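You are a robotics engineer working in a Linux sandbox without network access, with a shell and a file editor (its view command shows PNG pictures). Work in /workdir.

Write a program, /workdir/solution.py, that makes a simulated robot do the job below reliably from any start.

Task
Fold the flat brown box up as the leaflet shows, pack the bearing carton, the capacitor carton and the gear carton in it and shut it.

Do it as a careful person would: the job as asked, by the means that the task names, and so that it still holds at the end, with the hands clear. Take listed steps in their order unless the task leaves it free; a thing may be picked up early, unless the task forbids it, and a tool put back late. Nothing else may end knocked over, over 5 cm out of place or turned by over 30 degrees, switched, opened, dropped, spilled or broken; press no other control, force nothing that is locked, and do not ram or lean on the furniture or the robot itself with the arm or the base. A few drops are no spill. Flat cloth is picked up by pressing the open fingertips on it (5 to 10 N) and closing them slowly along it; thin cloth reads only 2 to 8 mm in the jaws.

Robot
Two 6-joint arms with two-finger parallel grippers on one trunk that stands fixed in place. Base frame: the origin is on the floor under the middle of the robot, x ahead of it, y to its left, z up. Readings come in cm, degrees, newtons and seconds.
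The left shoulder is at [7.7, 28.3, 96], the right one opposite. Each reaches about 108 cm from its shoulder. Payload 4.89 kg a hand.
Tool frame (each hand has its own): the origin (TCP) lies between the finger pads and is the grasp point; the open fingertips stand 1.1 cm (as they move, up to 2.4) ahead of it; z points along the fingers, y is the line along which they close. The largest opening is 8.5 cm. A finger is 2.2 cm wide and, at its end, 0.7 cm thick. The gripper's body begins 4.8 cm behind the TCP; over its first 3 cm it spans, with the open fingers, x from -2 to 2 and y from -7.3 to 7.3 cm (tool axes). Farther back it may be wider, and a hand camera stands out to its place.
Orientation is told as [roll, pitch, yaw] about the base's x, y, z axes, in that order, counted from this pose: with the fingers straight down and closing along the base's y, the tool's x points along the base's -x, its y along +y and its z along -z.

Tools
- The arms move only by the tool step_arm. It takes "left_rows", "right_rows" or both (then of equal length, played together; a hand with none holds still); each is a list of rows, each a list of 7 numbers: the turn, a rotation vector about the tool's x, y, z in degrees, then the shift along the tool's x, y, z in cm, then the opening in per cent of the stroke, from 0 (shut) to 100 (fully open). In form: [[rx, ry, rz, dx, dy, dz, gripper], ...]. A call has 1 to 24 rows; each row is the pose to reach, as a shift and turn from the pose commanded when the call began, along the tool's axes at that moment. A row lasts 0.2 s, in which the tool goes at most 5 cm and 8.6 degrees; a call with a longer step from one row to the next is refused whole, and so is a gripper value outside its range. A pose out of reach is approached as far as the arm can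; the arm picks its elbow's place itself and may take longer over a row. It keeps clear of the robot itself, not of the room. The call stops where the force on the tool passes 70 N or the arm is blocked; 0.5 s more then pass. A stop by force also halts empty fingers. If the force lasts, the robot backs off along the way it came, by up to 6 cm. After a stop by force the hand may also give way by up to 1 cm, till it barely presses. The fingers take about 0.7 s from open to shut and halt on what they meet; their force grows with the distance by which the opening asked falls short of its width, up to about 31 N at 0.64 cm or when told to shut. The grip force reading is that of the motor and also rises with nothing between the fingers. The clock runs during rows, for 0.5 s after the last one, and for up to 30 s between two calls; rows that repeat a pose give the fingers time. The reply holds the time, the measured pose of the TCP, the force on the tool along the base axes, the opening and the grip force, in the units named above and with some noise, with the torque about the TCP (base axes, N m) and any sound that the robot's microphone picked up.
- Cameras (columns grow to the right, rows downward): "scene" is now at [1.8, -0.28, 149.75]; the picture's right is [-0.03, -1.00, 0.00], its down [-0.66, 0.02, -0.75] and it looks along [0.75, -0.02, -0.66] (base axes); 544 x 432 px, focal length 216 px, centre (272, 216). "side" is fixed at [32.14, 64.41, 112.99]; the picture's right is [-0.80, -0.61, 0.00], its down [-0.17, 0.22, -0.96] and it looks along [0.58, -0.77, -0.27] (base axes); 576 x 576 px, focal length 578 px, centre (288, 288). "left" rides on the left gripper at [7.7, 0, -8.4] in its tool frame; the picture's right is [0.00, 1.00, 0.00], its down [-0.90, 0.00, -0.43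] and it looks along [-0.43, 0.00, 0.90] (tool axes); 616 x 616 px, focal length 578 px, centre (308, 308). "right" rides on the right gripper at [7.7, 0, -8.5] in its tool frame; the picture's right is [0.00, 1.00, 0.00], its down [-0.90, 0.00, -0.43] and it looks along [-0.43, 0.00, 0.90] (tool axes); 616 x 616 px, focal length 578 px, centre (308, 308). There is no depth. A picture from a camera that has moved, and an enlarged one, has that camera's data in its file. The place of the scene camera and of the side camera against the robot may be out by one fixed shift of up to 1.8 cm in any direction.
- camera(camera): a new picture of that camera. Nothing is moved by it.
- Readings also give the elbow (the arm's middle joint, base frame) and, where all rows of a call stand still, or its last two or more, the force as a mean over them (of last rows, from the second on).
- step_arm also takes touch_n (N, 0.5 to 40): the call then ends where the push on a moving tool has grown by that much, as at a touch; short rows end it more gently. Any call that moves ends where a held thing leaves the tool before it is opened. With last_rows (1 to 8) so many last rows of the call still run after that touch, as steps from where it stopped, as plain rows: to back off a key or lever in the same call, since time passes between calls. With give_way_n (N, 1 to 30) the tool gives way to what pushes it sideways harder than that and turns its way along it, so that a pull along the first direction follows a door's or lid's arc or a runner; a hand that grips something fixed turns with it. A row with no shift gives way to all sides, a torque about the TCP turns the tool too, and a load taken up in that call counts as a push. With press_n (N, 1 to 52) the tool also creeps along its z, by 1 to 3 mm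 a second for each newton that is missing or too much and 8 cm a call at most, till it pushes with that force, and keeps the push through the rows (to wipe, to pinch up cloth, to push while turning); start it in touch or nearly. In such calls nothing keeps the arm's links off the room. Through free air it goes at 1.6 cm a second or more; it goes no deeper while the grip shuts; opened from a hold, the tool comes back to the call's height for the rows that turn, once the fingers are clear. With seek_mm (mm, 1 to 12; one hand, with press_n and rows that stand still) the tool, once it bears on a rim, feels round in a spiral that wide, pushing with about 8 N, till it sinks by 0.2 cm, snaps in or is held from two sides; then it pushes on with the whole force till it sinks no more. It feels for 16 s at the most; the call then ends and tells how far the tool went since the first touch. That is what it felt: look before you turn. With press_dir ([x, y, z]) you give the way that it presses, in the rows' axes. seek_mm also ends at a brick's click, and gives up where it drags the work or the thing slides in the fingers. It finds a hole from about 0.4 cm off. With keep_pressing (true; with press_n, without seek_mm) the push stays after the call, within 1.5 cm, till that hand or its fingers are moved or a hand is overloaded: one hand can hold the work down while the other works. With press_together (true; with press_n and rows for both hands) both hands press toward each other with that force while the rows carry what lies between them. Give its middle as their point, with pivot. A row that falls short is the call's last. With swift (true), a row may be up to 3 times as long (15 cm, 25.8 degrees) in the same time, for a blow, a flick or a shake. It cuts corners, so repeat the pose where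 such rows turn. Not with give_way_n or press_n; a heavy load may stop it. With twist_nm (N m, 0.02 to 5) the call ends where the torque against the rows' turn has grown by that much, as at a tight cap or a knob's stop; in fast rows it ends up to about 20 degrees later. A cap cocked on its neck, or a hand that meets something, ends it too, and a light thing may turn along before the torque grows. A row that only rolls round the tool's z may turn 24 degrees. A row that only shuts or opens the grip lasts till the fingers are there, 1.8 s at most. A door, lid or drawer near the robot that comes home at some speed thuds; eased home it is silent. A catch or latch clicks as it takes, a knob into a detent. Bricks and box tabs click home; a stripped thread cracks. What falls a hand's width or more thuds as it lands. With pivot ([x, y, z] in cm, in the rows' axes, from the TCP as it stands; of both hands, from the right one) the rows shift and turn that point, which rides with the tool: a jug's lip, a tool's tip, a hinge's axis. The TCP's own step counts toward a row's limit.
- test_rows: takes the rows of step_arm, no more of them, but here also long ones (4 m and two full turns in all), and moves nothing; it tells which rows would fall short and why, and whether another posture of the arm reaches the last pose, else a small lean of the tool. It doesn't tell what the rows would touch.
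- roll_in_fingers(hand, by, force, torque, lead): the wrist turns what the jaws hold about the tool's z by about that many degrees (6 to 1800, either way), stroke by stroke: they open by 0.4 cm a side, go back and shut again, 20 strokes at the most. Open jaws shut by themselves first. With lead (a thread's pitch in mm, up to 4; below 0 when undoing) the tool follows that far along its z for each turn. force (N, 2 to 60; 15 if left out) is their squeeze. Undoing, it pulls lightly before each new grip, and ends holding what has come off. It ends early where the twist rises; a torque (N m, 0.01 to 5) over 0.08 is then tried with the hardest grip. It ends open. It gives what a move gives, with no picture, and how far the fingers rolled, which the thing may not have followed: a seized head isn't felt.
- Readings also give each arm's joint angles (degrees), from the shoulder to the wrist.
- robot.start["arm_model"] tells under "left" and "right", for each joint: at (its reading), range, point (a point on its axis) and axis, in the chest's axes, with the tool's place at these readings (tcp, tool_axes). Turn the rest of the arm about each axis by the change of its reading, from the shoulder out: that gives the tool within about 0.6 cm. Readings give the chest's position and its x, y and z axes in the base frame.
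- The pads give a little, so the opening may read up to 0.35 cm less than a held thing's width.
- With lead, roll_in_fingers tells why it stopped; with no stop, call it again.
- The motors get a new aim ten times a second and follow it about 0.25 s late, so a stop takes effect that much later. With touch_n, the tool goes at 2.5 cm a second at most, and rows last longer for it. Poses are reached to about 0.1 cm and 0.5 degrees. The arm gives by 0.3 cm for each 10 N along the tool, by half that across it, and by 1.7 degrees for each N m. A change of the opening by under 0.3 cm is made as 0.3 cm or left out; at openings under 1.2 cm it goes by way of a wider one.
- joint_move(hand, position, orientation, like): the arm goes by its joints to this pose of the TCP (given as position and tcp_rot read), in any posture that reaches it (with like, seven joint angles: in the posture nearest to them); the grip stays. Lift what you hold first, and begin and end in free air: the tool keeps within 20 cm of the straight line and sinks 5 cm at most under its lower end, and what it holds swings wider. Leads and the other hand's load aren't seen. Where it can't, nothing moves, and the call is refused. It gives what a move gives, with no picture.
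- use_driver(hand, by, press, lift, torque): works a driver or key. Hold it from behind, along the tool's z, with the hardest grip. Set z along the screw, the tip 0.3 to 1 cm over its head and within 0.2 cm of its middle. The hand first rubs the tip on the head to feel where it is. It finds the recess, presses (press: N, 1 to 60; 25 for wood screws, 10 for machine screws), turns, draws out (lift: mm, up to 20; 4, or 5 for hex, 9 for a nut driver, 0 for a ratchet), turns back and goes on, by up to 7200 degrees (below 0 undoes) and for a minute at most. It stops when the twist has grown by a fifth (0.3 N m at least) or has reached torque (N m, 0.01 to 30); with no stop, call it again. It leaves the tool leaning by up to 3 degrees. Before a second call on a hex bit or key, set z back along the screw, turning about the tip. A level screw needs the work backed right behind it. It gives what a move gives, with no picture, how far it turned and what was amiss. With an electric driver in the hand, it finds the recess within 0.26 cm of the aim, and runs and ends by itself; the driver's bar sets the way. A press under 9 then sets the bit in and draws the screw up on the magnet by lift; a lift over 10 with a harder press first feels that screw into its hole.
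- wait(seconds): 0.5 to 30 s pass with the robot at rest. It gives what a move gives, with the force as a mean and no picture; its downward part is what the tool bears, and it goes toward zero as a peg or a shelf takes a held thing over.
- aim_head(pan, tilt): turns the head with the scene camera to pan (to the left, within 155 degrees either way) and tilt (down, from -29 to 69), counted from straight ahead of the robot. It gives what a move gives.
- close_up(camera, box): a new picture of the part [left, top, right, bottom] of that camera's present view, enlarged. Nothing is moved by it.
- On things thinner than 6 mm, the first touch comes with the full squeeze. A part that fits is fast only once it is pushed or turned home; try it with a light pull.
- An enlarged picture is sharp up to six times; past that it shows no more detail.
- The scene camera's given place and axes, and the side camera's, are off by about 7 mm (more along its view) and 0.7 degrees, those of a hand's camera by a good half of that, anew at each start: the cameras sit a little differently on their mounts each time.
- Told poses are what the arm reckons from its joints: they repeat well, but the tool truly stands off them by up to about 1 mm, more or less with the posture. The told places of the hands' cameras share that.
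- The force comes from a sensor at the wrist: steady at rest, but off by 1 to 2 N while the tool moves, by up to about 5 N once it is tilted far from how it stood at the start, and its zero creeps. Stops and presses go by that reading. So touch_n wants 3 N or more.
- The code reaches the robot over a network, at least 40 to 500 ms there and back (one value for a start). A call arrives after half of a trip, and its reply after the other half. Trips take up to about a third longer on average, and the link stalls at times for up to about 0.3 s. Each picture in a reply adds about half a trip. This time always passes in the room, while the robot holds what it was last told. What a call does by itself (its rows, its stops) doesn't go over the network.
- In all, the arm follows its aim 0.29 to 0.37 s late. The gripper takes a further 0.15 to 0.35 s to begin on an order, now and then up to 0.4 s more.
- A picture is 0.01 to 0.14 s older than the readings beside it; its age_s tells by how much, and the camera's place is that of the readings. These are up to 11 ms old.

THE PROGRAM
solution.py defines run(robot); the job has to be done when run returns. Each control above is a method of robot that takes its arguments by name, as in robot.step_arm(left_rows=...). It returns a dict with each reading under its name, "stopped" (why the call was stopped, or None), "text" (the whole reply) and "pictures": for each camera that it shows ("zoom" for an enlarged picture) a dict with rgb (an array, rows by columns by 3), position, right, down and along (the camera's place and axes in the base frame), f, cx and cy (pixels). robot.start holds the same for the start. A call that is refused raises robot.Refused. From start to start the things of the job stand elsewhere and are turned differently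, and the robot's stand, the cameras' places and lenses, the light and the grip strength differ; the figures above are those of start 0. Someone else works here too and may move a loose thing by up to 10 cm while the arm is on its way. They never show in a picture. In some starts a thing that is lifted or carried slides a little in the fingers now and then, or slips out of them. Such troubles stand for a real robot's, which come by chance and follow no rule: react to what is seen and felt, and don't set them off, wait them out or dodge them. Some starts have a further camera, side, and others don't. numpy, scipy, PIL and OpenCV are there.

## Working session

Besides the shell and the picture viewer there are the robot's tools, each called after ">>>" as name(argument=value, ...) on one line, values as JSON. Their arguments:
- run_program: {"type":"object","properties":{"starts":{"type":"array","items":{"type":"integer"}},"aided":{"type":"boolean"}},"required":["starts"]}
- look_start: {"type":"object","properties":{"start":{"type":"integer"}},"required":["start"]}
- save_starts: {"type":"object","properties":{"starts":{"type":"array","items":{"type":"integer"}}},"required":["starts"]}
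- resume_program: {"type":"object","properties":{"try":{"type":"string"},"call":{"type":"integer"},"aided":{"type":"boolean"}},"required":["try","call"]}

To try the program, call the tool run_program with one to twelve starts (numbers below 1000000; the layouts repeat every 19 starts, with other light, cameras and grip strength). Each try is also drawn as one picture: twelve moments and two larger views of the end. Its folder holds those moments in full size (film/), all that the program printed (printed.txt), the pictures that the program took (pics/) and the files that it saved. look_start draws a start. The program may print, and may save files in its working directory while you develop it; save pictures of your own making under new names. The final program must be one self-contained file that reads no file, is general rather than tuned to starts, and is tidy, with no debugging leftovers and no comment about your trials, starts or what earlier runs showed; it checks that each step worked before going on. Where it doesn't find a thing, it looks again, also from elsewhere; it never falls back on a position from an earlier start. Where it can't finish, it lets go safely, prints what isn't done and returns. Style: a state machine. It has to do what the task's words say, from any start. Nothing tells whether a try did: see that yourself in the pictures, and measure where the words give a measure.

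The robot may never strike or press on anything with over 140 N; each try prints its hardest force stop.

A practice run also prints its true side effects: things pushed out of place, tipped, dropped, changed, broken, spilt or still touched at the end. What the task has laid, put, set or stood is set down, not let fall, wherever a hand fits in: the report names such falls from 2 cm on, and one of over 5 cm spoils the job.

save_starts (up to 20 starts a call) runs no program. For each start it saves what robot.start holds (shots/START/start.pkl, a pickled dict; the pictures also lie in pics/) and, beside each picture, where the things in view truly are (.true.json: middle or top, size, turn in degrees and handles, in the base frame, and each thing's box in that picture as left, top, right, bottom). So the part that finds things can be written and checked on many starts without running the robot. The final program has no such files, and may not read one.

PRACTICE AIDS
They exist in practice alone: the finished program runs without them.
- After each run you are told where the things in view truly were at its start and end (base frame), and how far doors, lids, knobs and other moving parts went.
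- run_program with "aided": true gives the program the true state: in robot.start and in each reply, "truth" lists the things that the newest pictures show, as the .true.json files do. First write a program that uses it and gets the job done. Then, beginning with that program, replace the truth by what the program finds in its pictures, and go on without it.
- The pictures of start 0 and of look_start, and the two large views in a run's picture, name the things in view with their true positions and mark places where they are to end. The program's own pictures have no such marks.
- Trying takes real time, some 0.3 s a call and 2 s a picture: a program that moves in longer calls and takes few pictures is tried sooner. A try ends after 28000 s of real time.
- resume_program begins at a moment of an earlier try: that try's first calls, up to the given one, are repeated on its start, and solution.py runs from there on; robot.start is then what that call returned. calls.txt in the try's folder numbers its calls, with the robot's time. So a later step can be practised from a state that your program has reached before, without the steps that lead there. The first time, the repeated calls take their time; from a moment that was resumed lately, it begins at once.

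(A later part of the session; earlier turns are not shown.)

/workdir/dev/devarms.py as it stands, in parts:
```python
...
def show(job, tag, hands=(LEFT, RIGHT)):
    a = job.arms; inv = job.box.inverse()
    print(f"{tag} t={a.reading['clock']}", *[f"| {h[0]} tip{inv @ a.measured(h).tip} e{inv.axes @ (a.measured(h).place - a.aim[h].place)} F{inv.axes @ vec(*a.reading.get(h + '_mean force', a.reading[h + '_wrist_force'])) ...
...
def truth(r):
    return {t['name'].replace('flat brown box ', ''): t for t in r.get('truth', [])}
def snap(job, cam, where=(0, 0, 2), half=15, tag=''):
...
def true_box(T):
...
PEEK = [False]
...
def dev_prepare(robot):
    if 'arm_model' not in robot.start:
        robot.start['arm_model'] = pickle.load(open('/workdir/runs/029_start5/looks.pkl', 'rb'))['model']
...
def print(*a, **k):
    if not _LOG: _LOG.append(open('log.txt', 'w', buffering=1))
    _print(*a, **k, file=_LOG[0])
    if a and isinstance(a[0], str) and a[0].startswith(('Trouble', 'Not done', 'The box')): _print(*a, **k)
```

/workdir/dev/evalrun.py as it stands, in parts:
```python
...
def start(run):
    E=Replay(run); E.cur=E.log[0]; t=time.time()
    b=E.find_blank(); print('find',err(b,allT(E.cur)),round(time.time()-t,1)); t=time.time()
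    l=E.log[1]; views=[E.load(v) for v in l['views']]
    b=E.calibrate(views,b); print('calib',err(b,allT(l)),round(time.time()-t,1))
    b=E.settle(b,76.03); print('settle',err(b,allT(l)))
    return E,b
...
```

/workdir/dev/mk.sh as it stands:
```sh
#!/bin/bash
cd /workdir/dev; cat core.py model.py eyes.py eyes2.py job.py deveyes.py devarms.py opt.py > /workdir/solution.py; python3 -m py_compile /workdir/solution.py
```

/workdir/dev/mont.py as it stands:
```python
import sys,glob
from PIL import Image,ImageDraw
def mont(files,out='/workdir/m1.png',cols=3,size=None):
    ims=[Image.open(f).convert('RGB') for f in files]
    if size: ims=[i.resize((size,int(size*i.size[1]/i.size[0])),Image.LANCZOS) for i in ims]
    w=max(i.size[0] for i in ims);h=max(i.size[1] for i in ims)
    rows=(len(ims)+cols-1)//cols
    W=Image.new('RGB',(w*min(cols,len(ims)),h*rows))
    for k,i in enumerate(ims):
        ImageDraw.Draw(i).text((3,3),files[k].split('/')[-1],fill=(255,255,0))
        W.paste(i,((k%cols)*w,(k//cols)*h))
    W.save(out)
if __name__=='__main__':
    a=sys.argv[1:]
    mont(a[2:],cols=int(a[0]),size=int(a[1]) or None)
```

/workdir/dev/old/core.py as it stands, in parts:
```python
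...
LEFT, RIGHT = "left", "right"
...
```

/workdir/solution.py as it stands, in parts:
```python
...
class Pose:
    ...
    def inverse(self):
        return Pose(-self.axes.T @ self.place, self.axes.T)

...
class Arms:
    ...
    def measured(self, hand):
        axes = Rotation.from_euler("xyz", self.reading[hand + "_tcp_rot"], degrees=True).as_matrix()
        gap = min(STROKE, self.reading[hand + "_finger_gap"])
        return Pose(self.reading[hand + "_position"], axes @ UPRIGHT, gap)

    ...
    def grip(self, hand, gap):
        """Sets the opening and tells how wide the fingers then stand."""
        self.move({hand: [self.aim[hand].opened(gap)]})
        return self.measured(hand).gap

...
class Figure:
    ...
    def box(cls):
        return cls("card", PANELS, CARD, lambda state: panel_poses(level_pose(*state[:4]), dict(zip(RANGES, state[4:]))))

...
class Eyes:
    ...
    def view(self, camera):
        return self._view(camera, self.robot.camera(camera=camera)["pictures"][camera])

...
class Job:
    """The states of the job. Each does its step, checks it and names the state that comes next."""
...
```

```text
truly, at the start (base frame, cm): flat brown box middle [81.0, 0.3, 76.1], turned 161.0 degrees; bearing carton middle [100.8, 11.0, 77.2], turned -95.0 degrees; flat brown box inside top [81.0, 0.1, 76.3], turned 161.0 degrees; capacitor carton middle [99.9, 1.7, 77.3], turned -103.0 degrees; gear carton middle [97.9, -7.9, 77.1], turned -91.0 degrees; flat brown box right front ear middle [74.0, 14.0, 76.1], turned to -0.0 degrees (shut 90.0, open 0.0); flat brown box lid flap middle [71.2, -28.3, 76.1], turned to 0.0 degrees (shut 90.0, open 0.0); flat brown box right lid wing middle [64.7, -16.3, 76.1], turned to 0.0 degrees (shut 90.0,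 open 0.0); flat brown box lid middle [74.3, -19.2, 76.1], turned to 0.0 degrees (shut 90.0, open 0.0); flat brown box right side middle [70.5, 3.9, 76.1], turned to 0.0 degrees (shut 90.0, open 0.0); flat brown box right back ear middle [67.2, -6.1, 76.1], turned to 0.0 degrees (shut 90.0, open 0.0); flat brown box left lid wing middle [83.7, -22.8, 76.1], turned to 0.0 degrees (shut 90.0, open 0.0); flat brown box back wall middle [77.6, -9.7, 76.1], turned to -0.0 degrees (shut 90.0, open 0.0); flat brown box inner wall middle [86.2, 15.4, 76.1], turned to 0.0 degrees (shut 90.0, open 0.0); flat brown box wall top middle [85.3, 12.9, 76.1], turned to -0.0 degrees (shut 90.0, open 0.0); flat brown box front wall middle [84.4, 10.3, 76.1], turned to -0.0 degrees (shut 90.0, open 0.0)
truly, at the end (base frame, cm): flat brown box middle [73.0, 15.3, 76.1], turned -180.0 degrees; bearing carton middle [68.2, 15.2, 77.5], turned -89.0 degrees; flat brown box inside top [73.0, 15.1, 76.3], turned -180.0 degrees; capacitor carton middle [73.1, 15.1, 77.6], turned -89.0 degrees; gear carton middle [78.0, 15.2, 77.4], turned -89.0 degrees; flat brown box wall top middle [72.9, 23.1, 81.0], turned to 86.9 degrees (shut 90.0, open 0.0); flat brown box right front ear middle [67.2, 23.1, 78.6], turned to 89.6 degrees (shut 90.0, open 0.0); flat brown box front wall middle [72.9, 23.4, 78.6], turned to 89.4 degrees (shut 90.0, open 0.0); flat brown box inner wall middle [72.9, 22.7, 78.6], turned to 92.2 degrees (shut 90.0, open 0.0); flat brown box lid flap middle [72.9, 22.3, 78.4], turned to 85.1 degrees (shut 90.0, open 0.0); flat brown box left front ear middle [78.7, 23.2, 78.6], turned to 89.6 degrees (shut 90.0, open 0.0); flat brown box lid middle [73.0, 14.6, 80.7],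 turned to 94.6 degrees (shut 90.0, open 0.0); flat brown box right side middle [64.3, 15.2, 78.6], turned to 89.6 degrees (shut 90.0, open 0.0); flat brown box right lid wing middle [64.8, 14.7, 78.8], turned to 89.5 degrees (shut 90.0, open 0.0); flat brown box left lid wing middle [81.2, 14.9, 78.8], turned to 90.2 degrees (shut 90.0, open 0.0); flat brown box left side middle [81.6, 15.3, 78.6], turned to 89.6 degrees (shut 90.0, open 0.0)
truly, parts that move: flat brown box right front ear turns from 90 (shut) to 0 (open) degrees: -0 at the start, -27.9 to 166 on the way, 89.6 at the end; flat brown box lid flap turns from 90 (shut) to 0 (open) degrees: 0 at the start, 0 to 111 on the way, 85.1 at the end; flat brown box right lid wing turns from 90 (shut) to 0 (open) degrees: 0 at the start, 0 to 162.1 on the way, 89.5 at the end; flat brown box lid turns from 90 (shut) to 0 (open) degrees: 0 at the start, -0.3 to 94.6 on the way, 94.6 at the end; flat brown box right side turns from 90 (shut) to 0 (open) degrees: 0 at the start, 0 to 146.6 on the way, 89.6 at the end; flat brown box right back ear turns from 90 (shut) to 0 (open) degrees: 0 at the start, -27.9 to 164.5 on the way, 89.5 at the end; flat brown box left lid wing turns from 90 (shut) to 0 (open) degrees: 0 at the start, 0 to 158 on the way, 90.2 at the end; flat brown box back wall turns from 90 (shut) to 0 (open) degrees: -0 at the start, -1.8 to 90.6 on the way, 87.5 at the end
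Trouble with folding up the sides: the near side stands at 3 degrees.
The box is folded, packed and shut.

start 210: the program ran to its end; ended at 1052 s after 409 calls; force stops 0; side effects: none; picture: runs/034_start210/film.png
truly, at the start (base frame, cm): flat brown box middle [73.5, -5.6, 76.1], turned -174.0 degrees; bearing carton middle [95.7, 12.7, 77.2], turned -75.0 degrees; flat brown box inside top [73.6, -5.8, 76.3], turned -174.0 degrees; capacitor carton middle [95.7, -0.4, 77.3], turned -107.0 degrees; gear carton middle [93.1, -9.1, 77.1], turned -71.0 degrees; flat brown box right lid wing middle [65.8, -27.5, 76.1], turned to 0.0 degrees (shut 90.0, open 0.0); flat brown box inner wall middle [71.9, 10.3, 76.1], turned to 0.0 degrees (shut 90.0, open 0.0); flat brown box wall top middle [72.1, 7.6, 76.1], turned to -0.0 degrees (shut 90.0, open 0.0); flat brown box right back ear middle [63.7, -17.2, 76.1], turned to 0.0 degrees (shut 90.0, open 0.0); test block lid middle [92.3, 35.0, 79.0], turned to -0.0 degrees (shut 0.0, open 100.0); flat brown box front wall middle [72.4, 4.9, 76.1], turned to -0.0 degrees (shut 90.0, open 0.0); flat brown box right front ear middle [61.4, 3.9, 76.1], turned to -0.0 degrees (shut 90.0, open 0.0); flat brown box lid middle [75.7, -26.1, 76.1], turned to 0.0 degrees (shut 90.0, open 0.0); quick-connect test block middle [93.0, 35.0, 78.1], turned -90.0 degrees; flat brown box lid flap middle [76.7, -35.7, 76.1], turned to 0.0 degrees (shut 90.0, open 0.0); flat brown box back wall middle [74.7, -16.1, 76.1], turned to -0.0 degrees (shut 90.0, open 0.0)
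truly, at the end (base frame, cm): flat brown box middle [76.6, 8.5, 76.1], turned 159.0 degrees; bearing carton middle [72.0, 10.1, 77.5], turned -111.0 degrees; flat brown box inside top [76.5, 8.4, 76.3], turned 159.0 degrees; capacitor carton middle [76.6, 8.2, 77.6], turned -111.0 degrees; gear carton middle [81.3, 6.5, 77.4], turned -111.0 degrees; test block lid middle [92.3, 35.0, 79.0], turned to -0.0 degrees (shut 0.0, open 100.0); quick-connect test block middle [93.0, 35.0, 78.1], turned -90.0 degrees; flat brown box wall top middle [79.4, 15.9, 81.0], turned to 88.7 degrees (shut 90.0, open 0.0); flat brown box lid flap middle [79.1, 15.2, 80.0], turned to 92.8 degrees (shut 90.0, open 0.0); flat brown box right front ear middle [74.0, 17.9, 78.6], turned to 89.6 degrees (shut 90.0, open 0.0); flat brown box front wall middle [79.5, 16.2, 78.6], turned to 89.4 degrees (shut 90.0, open 0.0); flat brown box inner wall middle [79.3, 15.5, 78.6], turned to 90.4 degrees (shut 90.0, open 0.0); flat brown box left front ear middle [84.8, 13.8, 78.6], turned to 89.6 degrees (shut 90.0, open 0.0); flat brown box lid middle [76.4, 8.0, 81.5], turned to 86.4 degrees (shut 90.0, open 0.0); flat brown box right lid wing middle [68.9, 11.4, 79.6], turned to 89.8 degrees (shut 90.0, open 0.0); flat brown box right side middle [68.5, 11.7, 78.6], turned to 89.2 degrees (shut 90.0, open 0.0)
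truly, parts that move: flat brown box right lid wing turns from 90 (shut) to 0 (open) degrees: 0 at the start, 0 to 158.6 on the way, 89.8 at the end; flat brown box inner wall turns from 90 (shut) to 0 (open) degrees: 0 at the start, 0 to 110.1 on the way, 90.4 at the end; flat brown box wall top turns from 90 (shut) to 0 (open) degrees: -0 at the start, -0 to 95.5 on the way, 88.7 at the end; flat brown box right back ear turns from 90 (shut) to 0 (open) degrees: 0 at the start, -36.9 to 172 on the way, 96.6 at the end; test block lid turns from 0 (shut) to 100 (open) degrees: -0 at the start, -0 to -0 on the way, -0 at the end; flat brown box front wall turns from 90 (shut) to 0 (open) degrees: -0 at the start, -0 to 90.7 on the way, 89.4 at the end; flat brown box right front ear turns from 90 (shut) to 0 (open) degrees: -0 at the start, -37 to 164.4 on the way, 89.6 at the end; flat brown box lid turns from 90 (shut) to 0 (open) degrees: 0 at the start, -1 to 90.7 on the way, 86.4 at the end
Trouble with locking the front wall: the front wall is not in the jaws.
Trouble with locking the front wall: the front wall is not in the jaws.
Trouble with turning in the back ears: the far back ear stands at -10 degrees.
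Trouble with picking the cartons: the left arm was stopped (stopped in row 7 (left hand): the force on the tool changed by as much as was asked; the commanded pose now lies on the row's line, as far along as the tool got).
Trouble with picking the cartons: the left arm was stopped (stopped in row 8 (left hand): the force on the tool changed by as much as was asked; the commanded pose now lies on the row's line, as far along as the tool got).
Trouble with picking the cartons: the left arm was stopped (stopped in row 8 (left hand): the force on the tool changed by as much as was asked; the commanded pose now lies on the row's line, as far along as the tool got).
Trouble with picking the cartons: the left arm was stopped (stopped in row 9 (left hand): the force on the tool changed by as much as was asked; the commanded pose now lies on the row's line, as far along as the tool got).
The box is folded, packed and shut.
```

View /workdir/runs/034_start210/film.png

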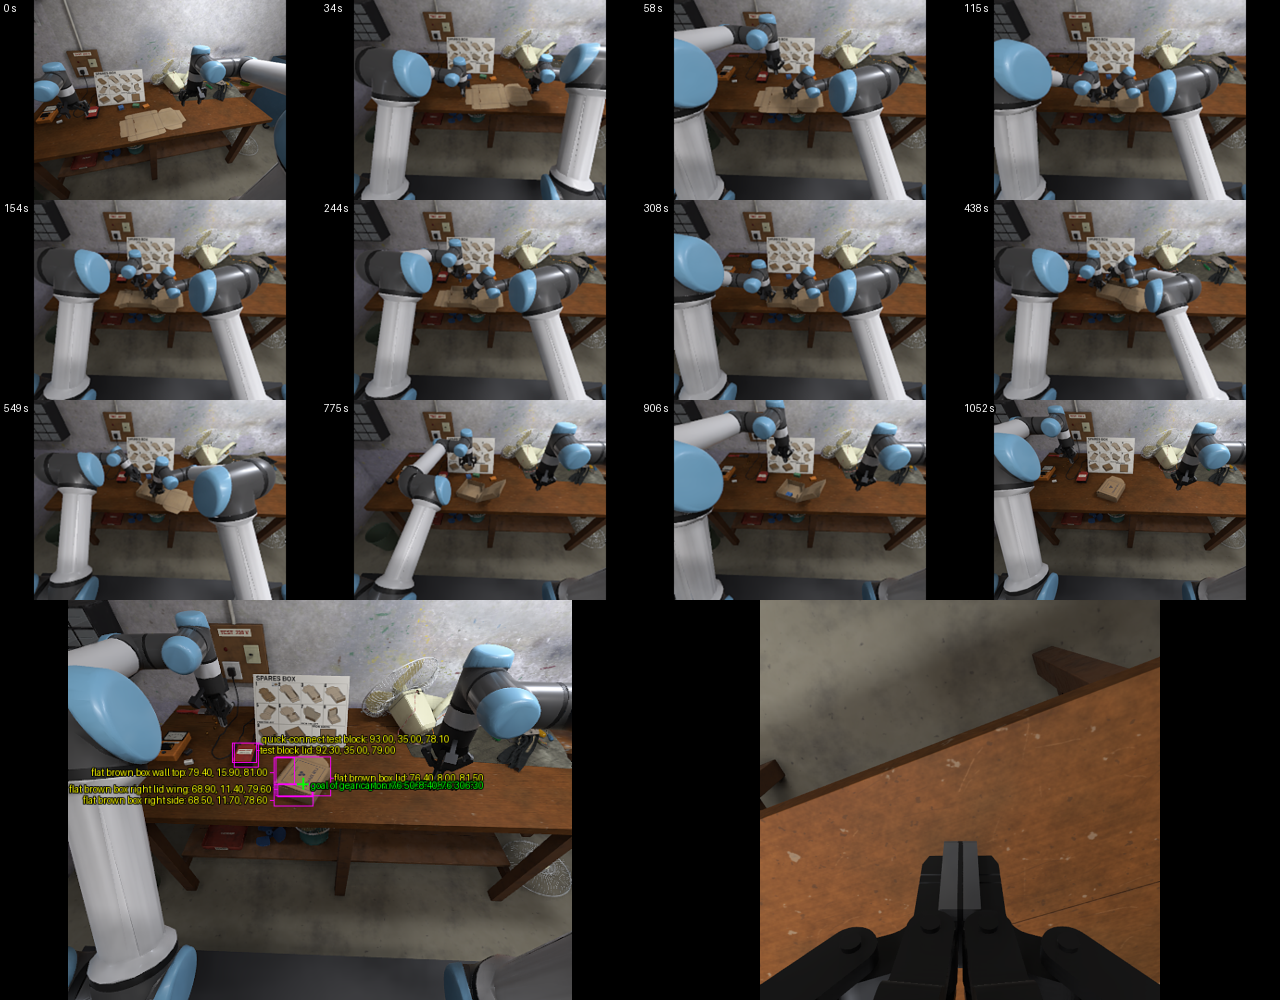

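```bash
cd /workdir/runs/034_start210; ls; ls pics | wc -l; sed -n 125,260p calls.txt | cut -c1-170
```

```text
calls.txt
film
film.png
pics
printed.txt
solution.py
208
125 340.8 s step_arm
126 344.8 s step_arm
127 347.2 s step_arm
128 349.6 s step_arm
129 352.4 s step_arm
130 354.5 s step_arm
131 357.9 s step_arm
132 361.6 s step_arm
133 365.9 s step_arm
134 367.3 s step_arm
135 368.7 s step_arm
136 370.3 s step_arm
137 372.6 s step_arm
138 374.2 s step_arm
139 376.4 s step_arm
140 377.4 s step_arm
141 377.5 s close_up
142 377.8 s camera
143 378.0 s close_up
144 393.8 s step_arm
145 397.8 s step_arm
146 400.2 s step_arm
147 402.6 s step_arm
148 405.8 s step_arm
149 407.0 s step_arm
150 410.4 s step_arm
151 414.6 s step_arm
152 418.0 s step_arm
153 419.4 s step_arm
154 421.0 s step_arm
155 424.8 s step_arm
156 426.2 s step_arm
157 430.4 s step_arm
158 432.9 s step_arm
159 435.3 s step_arm
160 437.6 s step_arm
161 440.2 s step_arm
162 442.7 s step_arm
163 444.9 s step_arm
164 445.1 s close_up
165 445.3 s camera
166 445.6 s close_up
167 456.3 s step_arm
168 458.3 s step_arm
169 460.5 s step_arm
170 462.9 s step_arm
171 466.2 s step_arm
172 470.7 s step_arm
173 474.5 s step_arm
174 478.1 s step_arm
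175 481.1 s step_arm
176 482.9 s step_arm
177 483.1 s close_up
178 483.3 s camera
179 491.2 s step_arm
180 495.5 s step_arm
181 497.9 s step_arm
182 498.1 s close_up
183 498.3 s camera
184 498.6 s close_up
185 508.8 s step_arm
186 510.8 s step_arm
187 512.9 s step_arm
188 515.4 s step_arm
189 518.7 s step_arm
190 521.9 s step_arm
191 526.5 s step_arm
192 530.1 s step_arm
193 533.3 s step_arm
194 535.3 s step_arm
195 535.5 s close_up
196 535.7 s camera
197 542.0 s step_arm
198 545.3 s step_arm
199 549.1 s step_arm
200 552.7 s step_arm
201 555.9 s step_arm
202 557.7 s step_arm
203 557.9 s close_up
204 558.1 s camera
205 564.7 s step_arm
206 567.3 s step_arm
207 570.6 s step_arm
208 572.6 s step_arm
209 575.0 s step_arm
210 578.2 s step_arm
211 582.6 s step_arm
212 584.6 s step_arm
213 585.6 s step_arm
214 588.2 s step_arm
215 591.0 s step_arm
216 594.8 s step_arm
217 594.9 s close_up
218 595.2 s camera
219 597.7 s step_arm
220 601.3 s step_arm
221 604.5 s step_arm
222 605.7 s wait
223 608.3 s step_arm
224 610.3 s step_arm
225 610.4 s close_up
226 610.6 s camera
227 613.6 s step_arm
228 617.9 s step_arm
229 620.4 s step_arm
230 621.4 s step_arm
231 623.5 s step_arm
232 626.3 s step_arm
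233 628.7 s step_arm
234 628.9 s close_up
235 629.1 s camera
236 631.9 s step_arm
237 635.5 s step_arm
238 640.1 s step_arm
239 643.8 s wait
240 646.7 s step_arm
241 648.7 s step_arm
242 648.9 s close_up
243 649.1 s camera
244 652.8 s step_arm
245 654.2 s step_arm
246 656.4 s step_arm
247 658.8 s step_arm
248 662.2 s step_arm
249 665.4 s step_arm
250 667.0 s step_arm
251 672.6 s step_arm
252 698.2 s wait
253 700.9 s step_arm
254 702.2 s step_arm
255 703.6 s step_arm
256 705.2 s step_arm
257 705.4 s close_up
258 705.6 s camera
259 716.8 s step_arm
260 719.6 s step_arm
```

```bash
cd /workdir/runs/034_start210; sed -n 88,126p calls.txt | tr '\n' ';'; echo; ls pics | grep png | tr '\n' ' '; cat printed.txt | head -20; cat pics/030_left.json 2>/dev/null | head -30
```

```text
88 243.6 s step_arm;89 245.8 s step_arm;90 245.9 s close_up;91 246.1 s camera;92 251.5 s step_arm;93 255.7 s step_arm;94 258.1 s step_arm;95 259.1 s step_arm;96 261.2 s step_arm;97 264.1 s step_arm;98 267.7 s step_arm;99 267.8 s close_up;100 268.1 s camera;101 271.1 s step_arm;102 275.5 s step_arm;103 280.3 s step_arm;104 284.9 s step_arm;105 289.1 s step_arm;106 290.9 s step_arm;107 291.1 s close_up;108 291.3 s camera;109 296.9 s step_arm;110 298.1 s step_arm;111 301.5 s step_arm;112 305.1 s step_arm;113 308.5 s step_arm;114 309.5 s step_arm;115 311.1 s step_arm;116 313.1 s step_arm;117 314.9 s step_arm;118 316.3 s step_arm;119 318.8 s step_arm;120 322.2 s step_arm;121 324.6 s step_arm;122 324.7 s close_up;123 325.0 s camera;124 325.3 s close_up;125 340.8 s step_arm;126 344.8 s step_arm;
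000_left.png 000_right.png 000_scene.png 000_side.png 002_scene.png 004_scene.png 005_zoom.png 006_zoom.png 008_left.png 009_right.png 012_left.png 013_right.png 015_left.png 016_right.png 019_zoom.png 020_left.png 036_zoom.png 037_left.png 054_zoom.png 055_left.png 065_zoom.png 066_left.png 077_zoom.png 078_left.png 087_zoom.png 088_left.png 101_zoom.png 102_left.png 114_zoom.png 115_left.png 124_zoom.png 125_left.png 134_zoom.png 135_left.png 150_zoom.png 152_left.png 153_zoom.png 172_zoom.png 173_left.png 174_zoom.png 198_zoom.png 199_left.png 200_zoom.png 212_zoom.png 213_right.png 218_zoom.png 219_left.png 220_zoom.png 232_zoom.png 233_right.png 241_zoom.png 242_right.png 256_zoom.png 257_right.png 265_zoom.png 266_right.png 274_zoom.png 275_right.png 283_zoom.png 284_right.png 299_zoom.png 300_right.png 303_right.png 305_left.png 309_left.png 317_zoom.png 318_left.png 320_right.png 322_left.png 326_left.png 334_zoom.png 335_left.png 337_right.png 339_left.png 343_left.png 350_zoom.png 352_left.png 354_right.png 356_left.png 360_left.png 367_zoom.png 368_left.png 371_right.png 373_left.png 377_left.png 388_zoom.png 389_left.png 390_left.png 392_right.png 395_left.png 397_left.png 401_left.png 411_zoom.png 412_left.png 413_left.png 415_right.png 420_right.png 431_zoom.png 432_left.png 433_left.png 439_zoom.png 440_right.png 456_zoom.png 457_right.png Trouble with locking the front wall: the front wall is not in the jaws.
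Trouble with locking the front wall: the front wall is not in the jaws.
Trouble with turning in the back ears: the far back ear stands at -10 degrees.
Trouble with picking the cartons: the left arm was stopped (stopped in row 7 (left hand): the force on the tool changed by as much as was asked; the commanded pose now lies on the row's line, as far along as the tool got).
Trouble with picking the cartons: the left arm was stopped (stopped in row 8 (left hand): the force on the tool changed by as much as was asked; the commanded pose now lies on the row's line, as far along as the tool got).
Trouble with picking the cartons: the left arm was stopped (stopped in row 8 (left hand): the force on the tool changed by as much as was asked; the commanded pose now lies on the row's line, as far along as the tool got).
Trouble with picking the cartons: the left arm was stopped (stopped in row 9 (left hand): the force on the tool changed by as much as was asked; the commanded pose now lies on the row's line, as far along as the tool got).
The box is folded, packed and shut.
```

```bash
cd /workdir/runs/034_start210/pics; python3 /workdir/dev/mont.py 4 440 114_zoom.png 115_left.png 134_zoom.png 135_left.png 150_zoom.png 152_left.png 172_zoom.png 173_left.png 198_zoom.png 199_left.png 212_zoom.png 213_right.png
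```

```text
(no output)
```

View /workdir/m1.png

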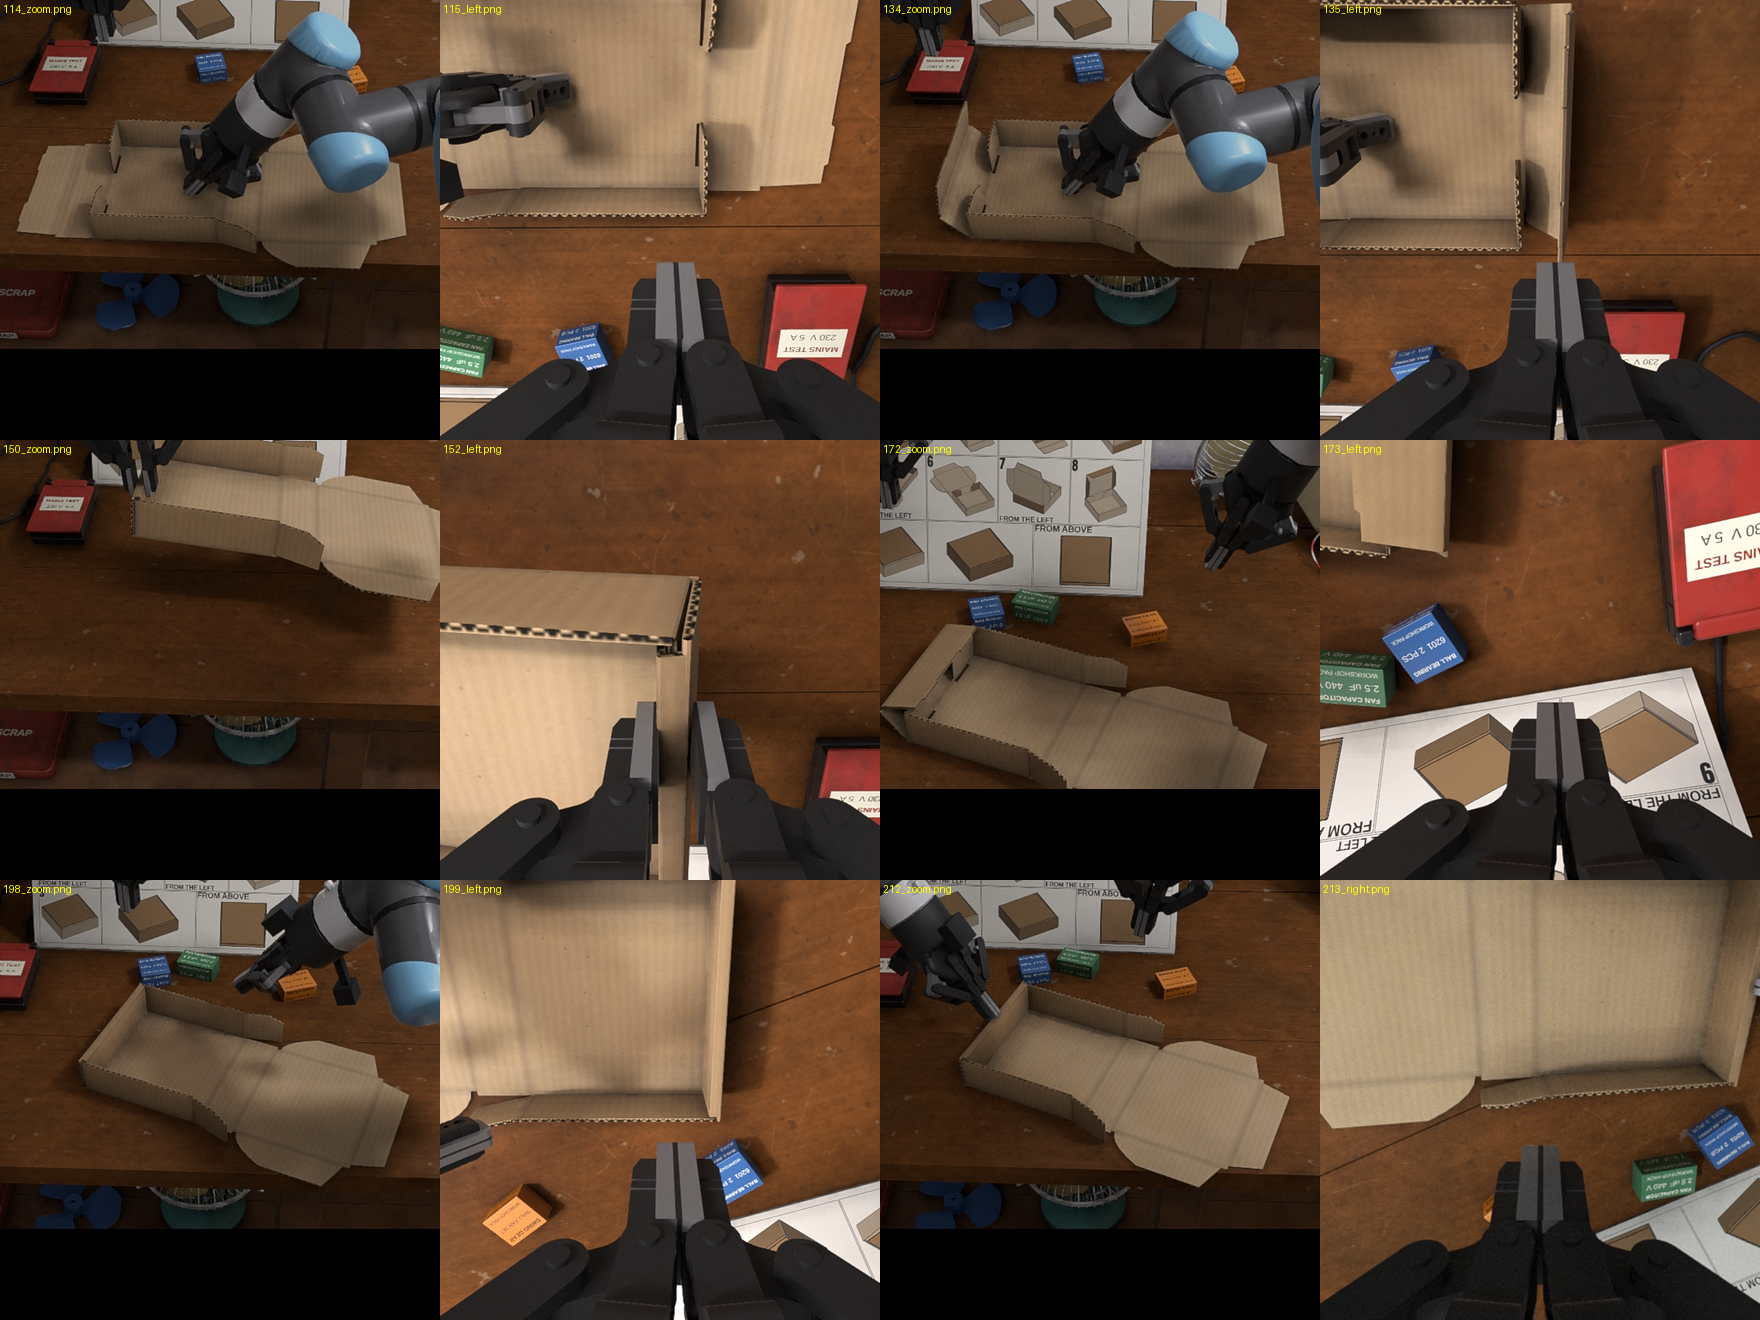

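```bash
cd /workdir/dev && cp /workdir/solution.py /workdir/dev/old/final_034.py && cat > opt.py <<'EOF'
PEEK[0]='scene'
def run(robot):
    dev_prepare(robot)
    job = Job(robot)
    job.eyes.overview = job.eyes.view('scene')
    T = {}
    for cam in ('scene', 'side', LEFT, RIGHT):
        try: T.update(truth(robot.camera(camera=cam)))
        except robot.Refused: pass
    job.box = true_box(T)
    print(job.box.place, job.box.yaw)
    print({k: round(v['now'], 1) for k, v in T.items() if 'now' in v})
    print(robot.start['text'])
    show(job, 'now')
    L = job.box.inverse() @ job.arms.measured(LEFT); print(L.place, L.axes, L.gap)
    snap(job, 'scene', (0, 8, 2), 10); snap(job, 'side', (0, 8, 2), 10)
    for g in (0, 0):
        job.arms.grip(LEFT, g); show(job, 'grip'); snap(job, 'side', (0, 8, 2), 10); snap(job, LEFT)
EOF
./mk.sh
```

```text
(no output)
```

>>> resume_program(try="034_start210", call=113, aided=true)

```text
start 210: the program ran to its end; ended at 313 s after 14 calls; force stops 0; side effects: spares box is still touched; spares box front is still touched; spares box inner is still touched; picture: runs/035_start210/film.png
truly, at the start (base frame, cm): flat brown box middle [73.5, -5.6, 76.1], turned -174.0 degrees; bearing carton middle [95.7, 12.7, 77.2], turned -75.0 degrees; flat brown box inside top [73.6, -5.8, 76.3], turned -174.0 degrees; capacitor carton middle [95.7, -0.4, 77.3], turned -107.0 degrees; gear carton middle [93.1, -9.1, 77.1], turned -71.0 degrees; flat brown box right lid wing middle [65.8, -27.5, 76.1], turned to 0.0 degrees (shut 90.0, open 0.0); flat brown box inner wall middle [71.9, 10.3, 76.1], turned to 0.0 degrees (shut 90.0, open 0.0); flat brown box wall top middle [72.1, 7.6, 76.1],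 turned to -0.0 degrees (shut 90.0, open 0.0); flat brown box right back ear middle [63.7, -17.2, 76.1], turned to 0.0 degrees (shut 90.0, open 0.0); test block lid middle [92.3, 35.0, 79.0], turned to -0.0 degrees (shut 0.0, open 100.0); flat brown box front wall middle [72.4, 4.9, 76.1], turned to -0.0 degrees (shut 90.0, open 0.0); flat brown box right front ear middle [61.4, 3.9, 76.1], turned to -0.0 degrees (shut 90.0, open 0.0); flat brown box lid middle [75.7, -26.1, 76.1], turned to 0.0 degrees (shut 90.0, open 0.0); quick-connect test block middle [93.0, 35.0, 78.1], turned -90.0 degrees; flat brown box lid flap middle [76.7, -35.7, 76.1], turned to 0.0 degrees (shut 90.0, open 0.0); flat brown box back wall middle [74.7, -16.1, 76.1], turned to -0.0 degrees (shut 90.0, open 0.0)
truly, at the end (base frame, cm): flat brown box middle [69.3, 16.4, 76.1], turned -180.0 degrees; bearing carton middle [95.7, 12.7, 77.2], turned -75.0 degrees; flat brown box inside top [69.3, 16.2, 76.3], turned -180.0 degrees; capacitor carton middle [95.7, -0.4, 77.3], turned -107.0 degrees; gear carton middle [93.1, -9.1, 77.1], turned -71.0 degrees; flat brown box right front ear middle [63.6, 24.2, 78.5], turned to 89.5 degrees (shut 90.0, open 0.0); flat brown box wall top middle [69.3, 24.3, 80.9], turned to 93.5 degrees (shut 90.0, open 0.0); flat brown box inner wall middle [69.3, 23.1, 78.7], turned to 66.7 degrees (shut 90.0, open 0.0); flat brown box front wall middle [69.3, 24.6, 78.6], turned to 88.7 degrees (shut 90.0, open 0.0); flat brown box back wall middle [69.4, 5.8, 76.2], turned to 0.3 degrees (shut 90.0, open 0.0); flat brown box right side middle [60.7, 16.4, 78.6], turned to 90.2 degrees (shut 90.0, open 0.0); flat brown box left side middle [78.0, 16.4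, 78.6], turned to 90.2 degrees (shut 90.0, open 0.0); flat brown box left back ear middle [78.4, 5.9, 78.5], turned to -9.1 degrees (shut 90.0, open 0.0); flat brown box right back ear middle [59.9, 6.0, 78.5], turned to -18.4 degrees (shut 90.0, open 0.0); flat brown box lid middle [69.4, -4.2, 76.2], turned to -0.4 degrees (shut 90.0, open 0.0); flat brown box left lid wing middle [79.4, -4.5, 76.2], turned to 0.0 degrees (shut 90.0, open 0.0)
truly, parts that move: flat brown box right lid wing turns from 90 (shut) to 0 (open) degrees: 0 at the start, 0 to 0 on the way, -0 at the end; flat brown box inner wall turns from 90 (shut) to 0 (open) degrees: 0 at the start, 0 to 66.7 on the way, 66.7 at the end; flat brown box wall top turns from 90 (shut) to 0 (open) degrees: -0 at the start, -0 to 95.5 on the way, 93.5 at the end; flat brown box right back ear turns from 90 (shut) to 0 (open) degrees: 0 at the start, -36.9 to 0.1 on the way, -18.4 at the end; test block lid turns from 0 (shut) to 100 (open) degrees: -0 at the start, -0 to -0 on the way, -0 at the end; flat brown box front wall turns from 90 (shut) to 0 (open) degrees: -0 at the start, -0 to 90.7 on the way, 88.7 at the end; flat brown box right front ear turns from 90 (shut) to 0 (open) degrees: -0 at the start, -37 to 164.4 on the way, 89.5 at the end; flat brown box lid turns from 90 (shut) to 0 (open) degrees: 0 at the start, -0.4 to 0 on the way, -0.4 at the end
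```

```bash
cd /workdir/runs; d=$(ls -d 035*); cat $d/log.txt; ls $d/pics; grep -h -A2 "rolled\|jammed" 033_*/log.txt 031_*/log.txt | grep -v "^--" | cut -c1-230 | grep -v pressed
```

```text
[69.4 16.4 76. ] 0.09114645367391289
{'right front ear': 89.5, 'wall top': 95.1, 'inner wall': 64.6, 'front wall': 88.7, 'back wall': 0.3, 'right side': 90.2, 'left side': 90.2, 'left front ear': 89.5, 'left back ear': -9.1, 'right back ear': -18.4, 'lid': -0.4, 'left lid wing': 0.0, 'right lid wing': -0.0}
clock: 308.5
left_position: [64.49, 23.78, 80.74]
left_tcp_rot: [-1.0, -0.4, -0.5]
left_wrist_force: [2.4, -9.6, 2.3]
left_moment: [-0.27, 0.33, 0.13]
left_finger_gap: 1.93
left_grip_force: 28.8
left_joint angles: [4.3, 30.8, 0.0, 104.1, 135.4, 89.0, 3.7]
left_elbow: [27.71, 39.7, 132.49]
right_position: [69.35, 12.01, 78.33]
right_tcp_rot: [35.6, -0.5, 0.1]
right_wrist_force: [1.0, -0.7, 24.4]
right_still pressing with: 26
right_moment: [0.09, 0.11, -0.02]
right_finger_gap: 0.0
right_grip_force: 21.4
right_joint angles: [22.0, 53.9, 0.0, 77.1, 146.3, 57.5, 26.2]
right_elbow: [37.6, -28.5, 120.99]
left joints allow a turn about the tool's z of: [170.0, -170.0]
chest position: [-0.04, -0.04, 95.98]
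chest axes: [[1.0, 0.0, 0.0005], [0.0, 1.0, 0.0003], [-0.0005, -0.0003, 1.0]]
head pan, tilt: [1.8, 47.6]
now t=308.5 | l tip[-4.88  7.35  2.42] e[0. 0. 0.] F[ 2.38 -9.6   2.3 ] g1.93 | r tip[-0.04 -3.03  0.44] e[0. 0. 0.] F[ 1.  -0.7 24.4] g0.0
[-4.9   7.39  4.74] [[-1.    0.01  0.01]
 [ 0.01  1.   -0.02]
 [-0.01 -0.02 -1.  ]] 1.93
     >  box[0.  0.  0.1] yaw 0.0 tilt 0 nS=90 fS=90 nFE=90 nBE=-18 FW=89 WT=95 IW=65 unseen:fFE,fBE,FLAP
     >  box[-0.1  0.   0.1] yaw 0.0 tilt 0 nS=90 fS=90 nFE=90 nBE=-18 fBE=-9 FW=89 WT=95 IW=65 unseen:fFE,FLAP,nW
grip t=311.4 | l tip[-4.88  7.41  2.44] e[0.   0.06 0.02] F[ 1.86 -7.94  1.35] g1.89 | r tip[-0.05 -2.99  0.43] e[-0.01  0.04 -0.01] F[ 0.17  0.14 26.18] g0.0
     >  box[-0.1  0.   0.1] yaw 0.0 tilt 0 nS=90 fS=90 nFE=90 nBE=-18 fBE=-9 FW=89 WT=94 IW=66 unseen:fFE,FLAP,nW
     >  box[-0.1  0.   0.1] yaw 0.0 tilt 0 nS=90 fS=90 nFE=90 nBE=-18 fBE=-9 FW=89 WT=94 IW=66 unseen:fFE,FLAP,nW
grip t=312.9 | l tip[-4.88  7.42  2.44] e[0.   0.07 0.02] F[ 1.83 -7.48  1.49] g1.89 | r tip[-0.05 -2.98  0.43] e[-0.01  0.05 -0.01] F[ 0.22  0.33 26.17] g0.0
     >  box[-0.1  0.   0.1] yaw 0.0 tilt 0 nS=90 fS=90 nFE=90 nBE=-18 fBE=-9 FW=89 WT=94 IW=66 unseen:fFE,FLAP,nW
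     >  box[-0.1  0.   0.1] yaw 0.0 tilt 0 nS=90 fS=90 nFE=90 nBE=-18 fBE=-9 FW=89 WT=94 IW=67 unseen:fFE,FLAP,nW
144_scene.json
144_scene.png
145_scene.json
145_scene.png
146_side.json
146_side.png
147_left.json
147_left.png
148_right.json
148_right.png
149_zoom.json
149_zoom.png
150_side.json
150_side.png
151_zoom.json
151_zoom.png
153_zoom.json
153_zoom.png
154_left.json
154_left.png
156_zoom.json
156_zoom.png
157_left.json
157_left.png
rolled t=329.8 | l tip[-4.88  7.72  2.34] e[ 0.12 -0.03 -0.01] F[ 0.63 -2.86  0.52] g0.95 | r tip[ 0.17 -2.94  0.41] e[ 0.45 -0.13 -0.14] F[ 1.87 -5.53 25.31] g0.0
     >  box[ 0.01 -0.02  0.04] yaw 0.0 tilt 0 nS=88 fS=88 nFE=90 fFE=90 nBE=-13 fBE=-10 FW=90 WT=69 IW=111 unseen:FLAP,nW,fW
rolled t=317.9 | l tip[-5.03  7.91  2.16] e[-0.03  0.07 -0.19] F[ 3.08 -2.19 -3.17] g0.95 | r tip[-0.02 -2.79  0.38] e[ 0.13  0.   -0.14] F[ 0.14 -1.05 25.11] g0.0
     >  box[0.15 0.14 0.04] yaw 1.0 tilt 0 nS=88 fS=88 nFE=90 fFE=90 nBE=-13 fBE=-10 FW=91 WT=57 IW=122 unseen:FLAP,nW,fW
rolled t=309.3 | l tip[-4.85  7.83  2.08] e[ 0.13  0.06 -0.27] F[ 2.55 -4.69 -6.91] g0.93 | r tip[ 0.05 -2.82  0.38] e[ 0.26  0.03 -0.17] F[ 0.94 -2.14 26.02] g0.0
     >  box[-0.01  0.1   0.07] yaw 1.0 tilt 0 nS=88 fS=88 nFE=90 fFE=90 nBE=-13 fBE=-10 FW=91 WT=57 IW=122 unseen:FLAP,nW,fW
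rolled t=329.1 | l tip[-5.03  7.7   2.19] e[-0.05 -0.05 -0.16] F[-0.1  -1.79 -3.06] g0.96 | r tip[ 0.26 -2.88  0.44] e[ 0.38 -0.12 -0.14] F[ 0.66 -4.15 25.61] g0.0
     >  box[ 0.09 -0.07  0.  ] yaw 1.0 tilt 0 nS=88 fS=88 nFE=90 fFE=90 nBE=-13 fBE=-10 FW=90 WT=61 IW=118 unseen:FLAP,nW,fW
rolled t=333.6 | l tip[-5.08  7.64  2.17] e[-0.09 -0.12 -0.18] F[-0.96 -3.64 -3.36] g0.92 | r tip[ 0.21 -2.87  0.4 ] e[ 0.4  -0.02 -0.15] F[ 1.44 -3.72 24.61] g0.0
     >  box[ 0.01 -0.08  0.02] yaw 0.0 tilt 0 nS=88 fS=88 nFE=90 fFE=90 nBE=-18 fBE=-9 FW=90 WT=60 IW=119 unseen:FLAP,nW,fW
rolled t=304.0 | l tip[-4.95  7.76  1.97] e[ 0.06  0.01 -0.38] F[ 3.16 -3.31 -4.16] g0.96 | r tip[ 0.09 -2.85  0.48] e[ 0.34 -0.09 -0.11] F[ 0.23 -3.67 26.26] g0.0
     >  box[-0.02  0.08  0.17] yaw 1.0 tilt 0 nS=88 fS=88 nFE=90 fFE=90 nBE=-13 fBE=-10 FW=90 WT=61 IW=118 unseen:FLAP,nW,fW
rolled t=313.6 | l tip[-4.87  7.76  2.25] e[ 0.11  0.   -0.1 ] F[ 0.51 -2.51 -1.43] g0.97 | r tip[-0.05 -3.01  0.39] e[ 0.23 -0.21 -0.13] F[ 0.45 -4.15 25.44] g0.0
     >  box[0.06 0.05 0.04] yaw 0.0 tilt 0 nS=88 fS=88 nFE=90 fFE=90 nBE=-15 fBE=-10 FW=90 WT=69 IW=111 unseen:FLAP,nW,fW
rolled t=313.2 | l tip[-4.93  7.72  2.2 ] e[ 0.07 -0.02 -0.15] F[ 2.03 -1.61 -4.11] g0.95 | r tip[-0.03 -2.86  0.37] e[ 0.32 -0.06 -0.13] F[ 0.11 -3.56 27.2 ] g0.0
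     >  box[-0.18  0.01 -0.02] yaw -1.0 tilt 0 nS=88 fS=88 nFE=90 fFE=90 nBE=-18 fBE=-10 FW=90 WT=59 IW=120 unseen:FLAP,nW,fW
rolled t=325.2 | l tip[-4.9   7.8   2.16] e[ 0.09  0.04 -0.19] F[ 1.87 -1.    0.  ] g0.91 | r tip[ 0.05 -2.81  0.42] e[ 0.22  0.07 -0.14] F[-2.36 -1.62 25.55] g0.0
     >  box[0.05 0.03 0.06] yaw 0.0 tilt 0 nS=88 fS=88 nFE=90 fFE=90 nBE=-14 fBE=-11 FW=91 WT=57 IW=122 unseen:FLAP,nW,fW
rolled t=332.2 | l tip[-4.94  7.75  2.15] e[ 0.07  0.   -0.2 ] F[ 0.8  -0.98 -5.99] g0.95 | r tip[-0.03 -2.9   0.33] e[ 0.23 -0.14 -0.14] F[-0.77 -4.95 25.5 ] g0.0
     >  box[-0.05  0.08  0.02] yaw 1.0 tilt 0 nS=88 fS=88 nFE=90 fFE=90 nBE=-13 fBE=-12 FW=90 WT=69 IW=111 unseen:FLAP,nW,fWgrep: 031_*/log.txt: No such file or directory
```

```bash
cd /workdir/runs/034_start210/pics; python3 /workdir/dev/mont.py 4 440 305_left.png 309_left.png 326_left.png 343_left.png 360_left.png 377_left.png 401_left.png 433_left.png 439_zoom.png 440_right.png 456_zoom.png 457_right.png; tail -32 ../calls.txt | tr '\n' ';'
```

```text
378 974.9 s step_arm;379 976.3 s step_arm;380 978.9 s step_arm;381 980.5 s step_arm;382 982.7 s step_arm;383 982.9 s close_up;384 983.1 s camera;385 983.5 s camera;386 985.5 s step_arm;387 988.7 s step_arm;388 990.7 s step_arm;389 993.0 s step_arm;390 995.4 s step_arm;391 995.5 s close_up;392 995.8 s camera;393 999.6 s step_arm;394 1003.0 s step_arm;395 1006.4 s step_arm;396 1007.8 s step_arm;397 1013.2 s step_arm;398 1018.6 s step_arm;399 1024.7 s step_arm;400 1028.1 s step_arm;401 1030.5 s step_arm;402 1033.9 s step_arm;403 1037.1 s step_arm;404 1041.7 s wait;405 1044.4 s step_arm;406 1046.4 s step_arm;407 1046.5 s close_up;408 1046.8 s camera;409 1051.9 s step_arm;
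```

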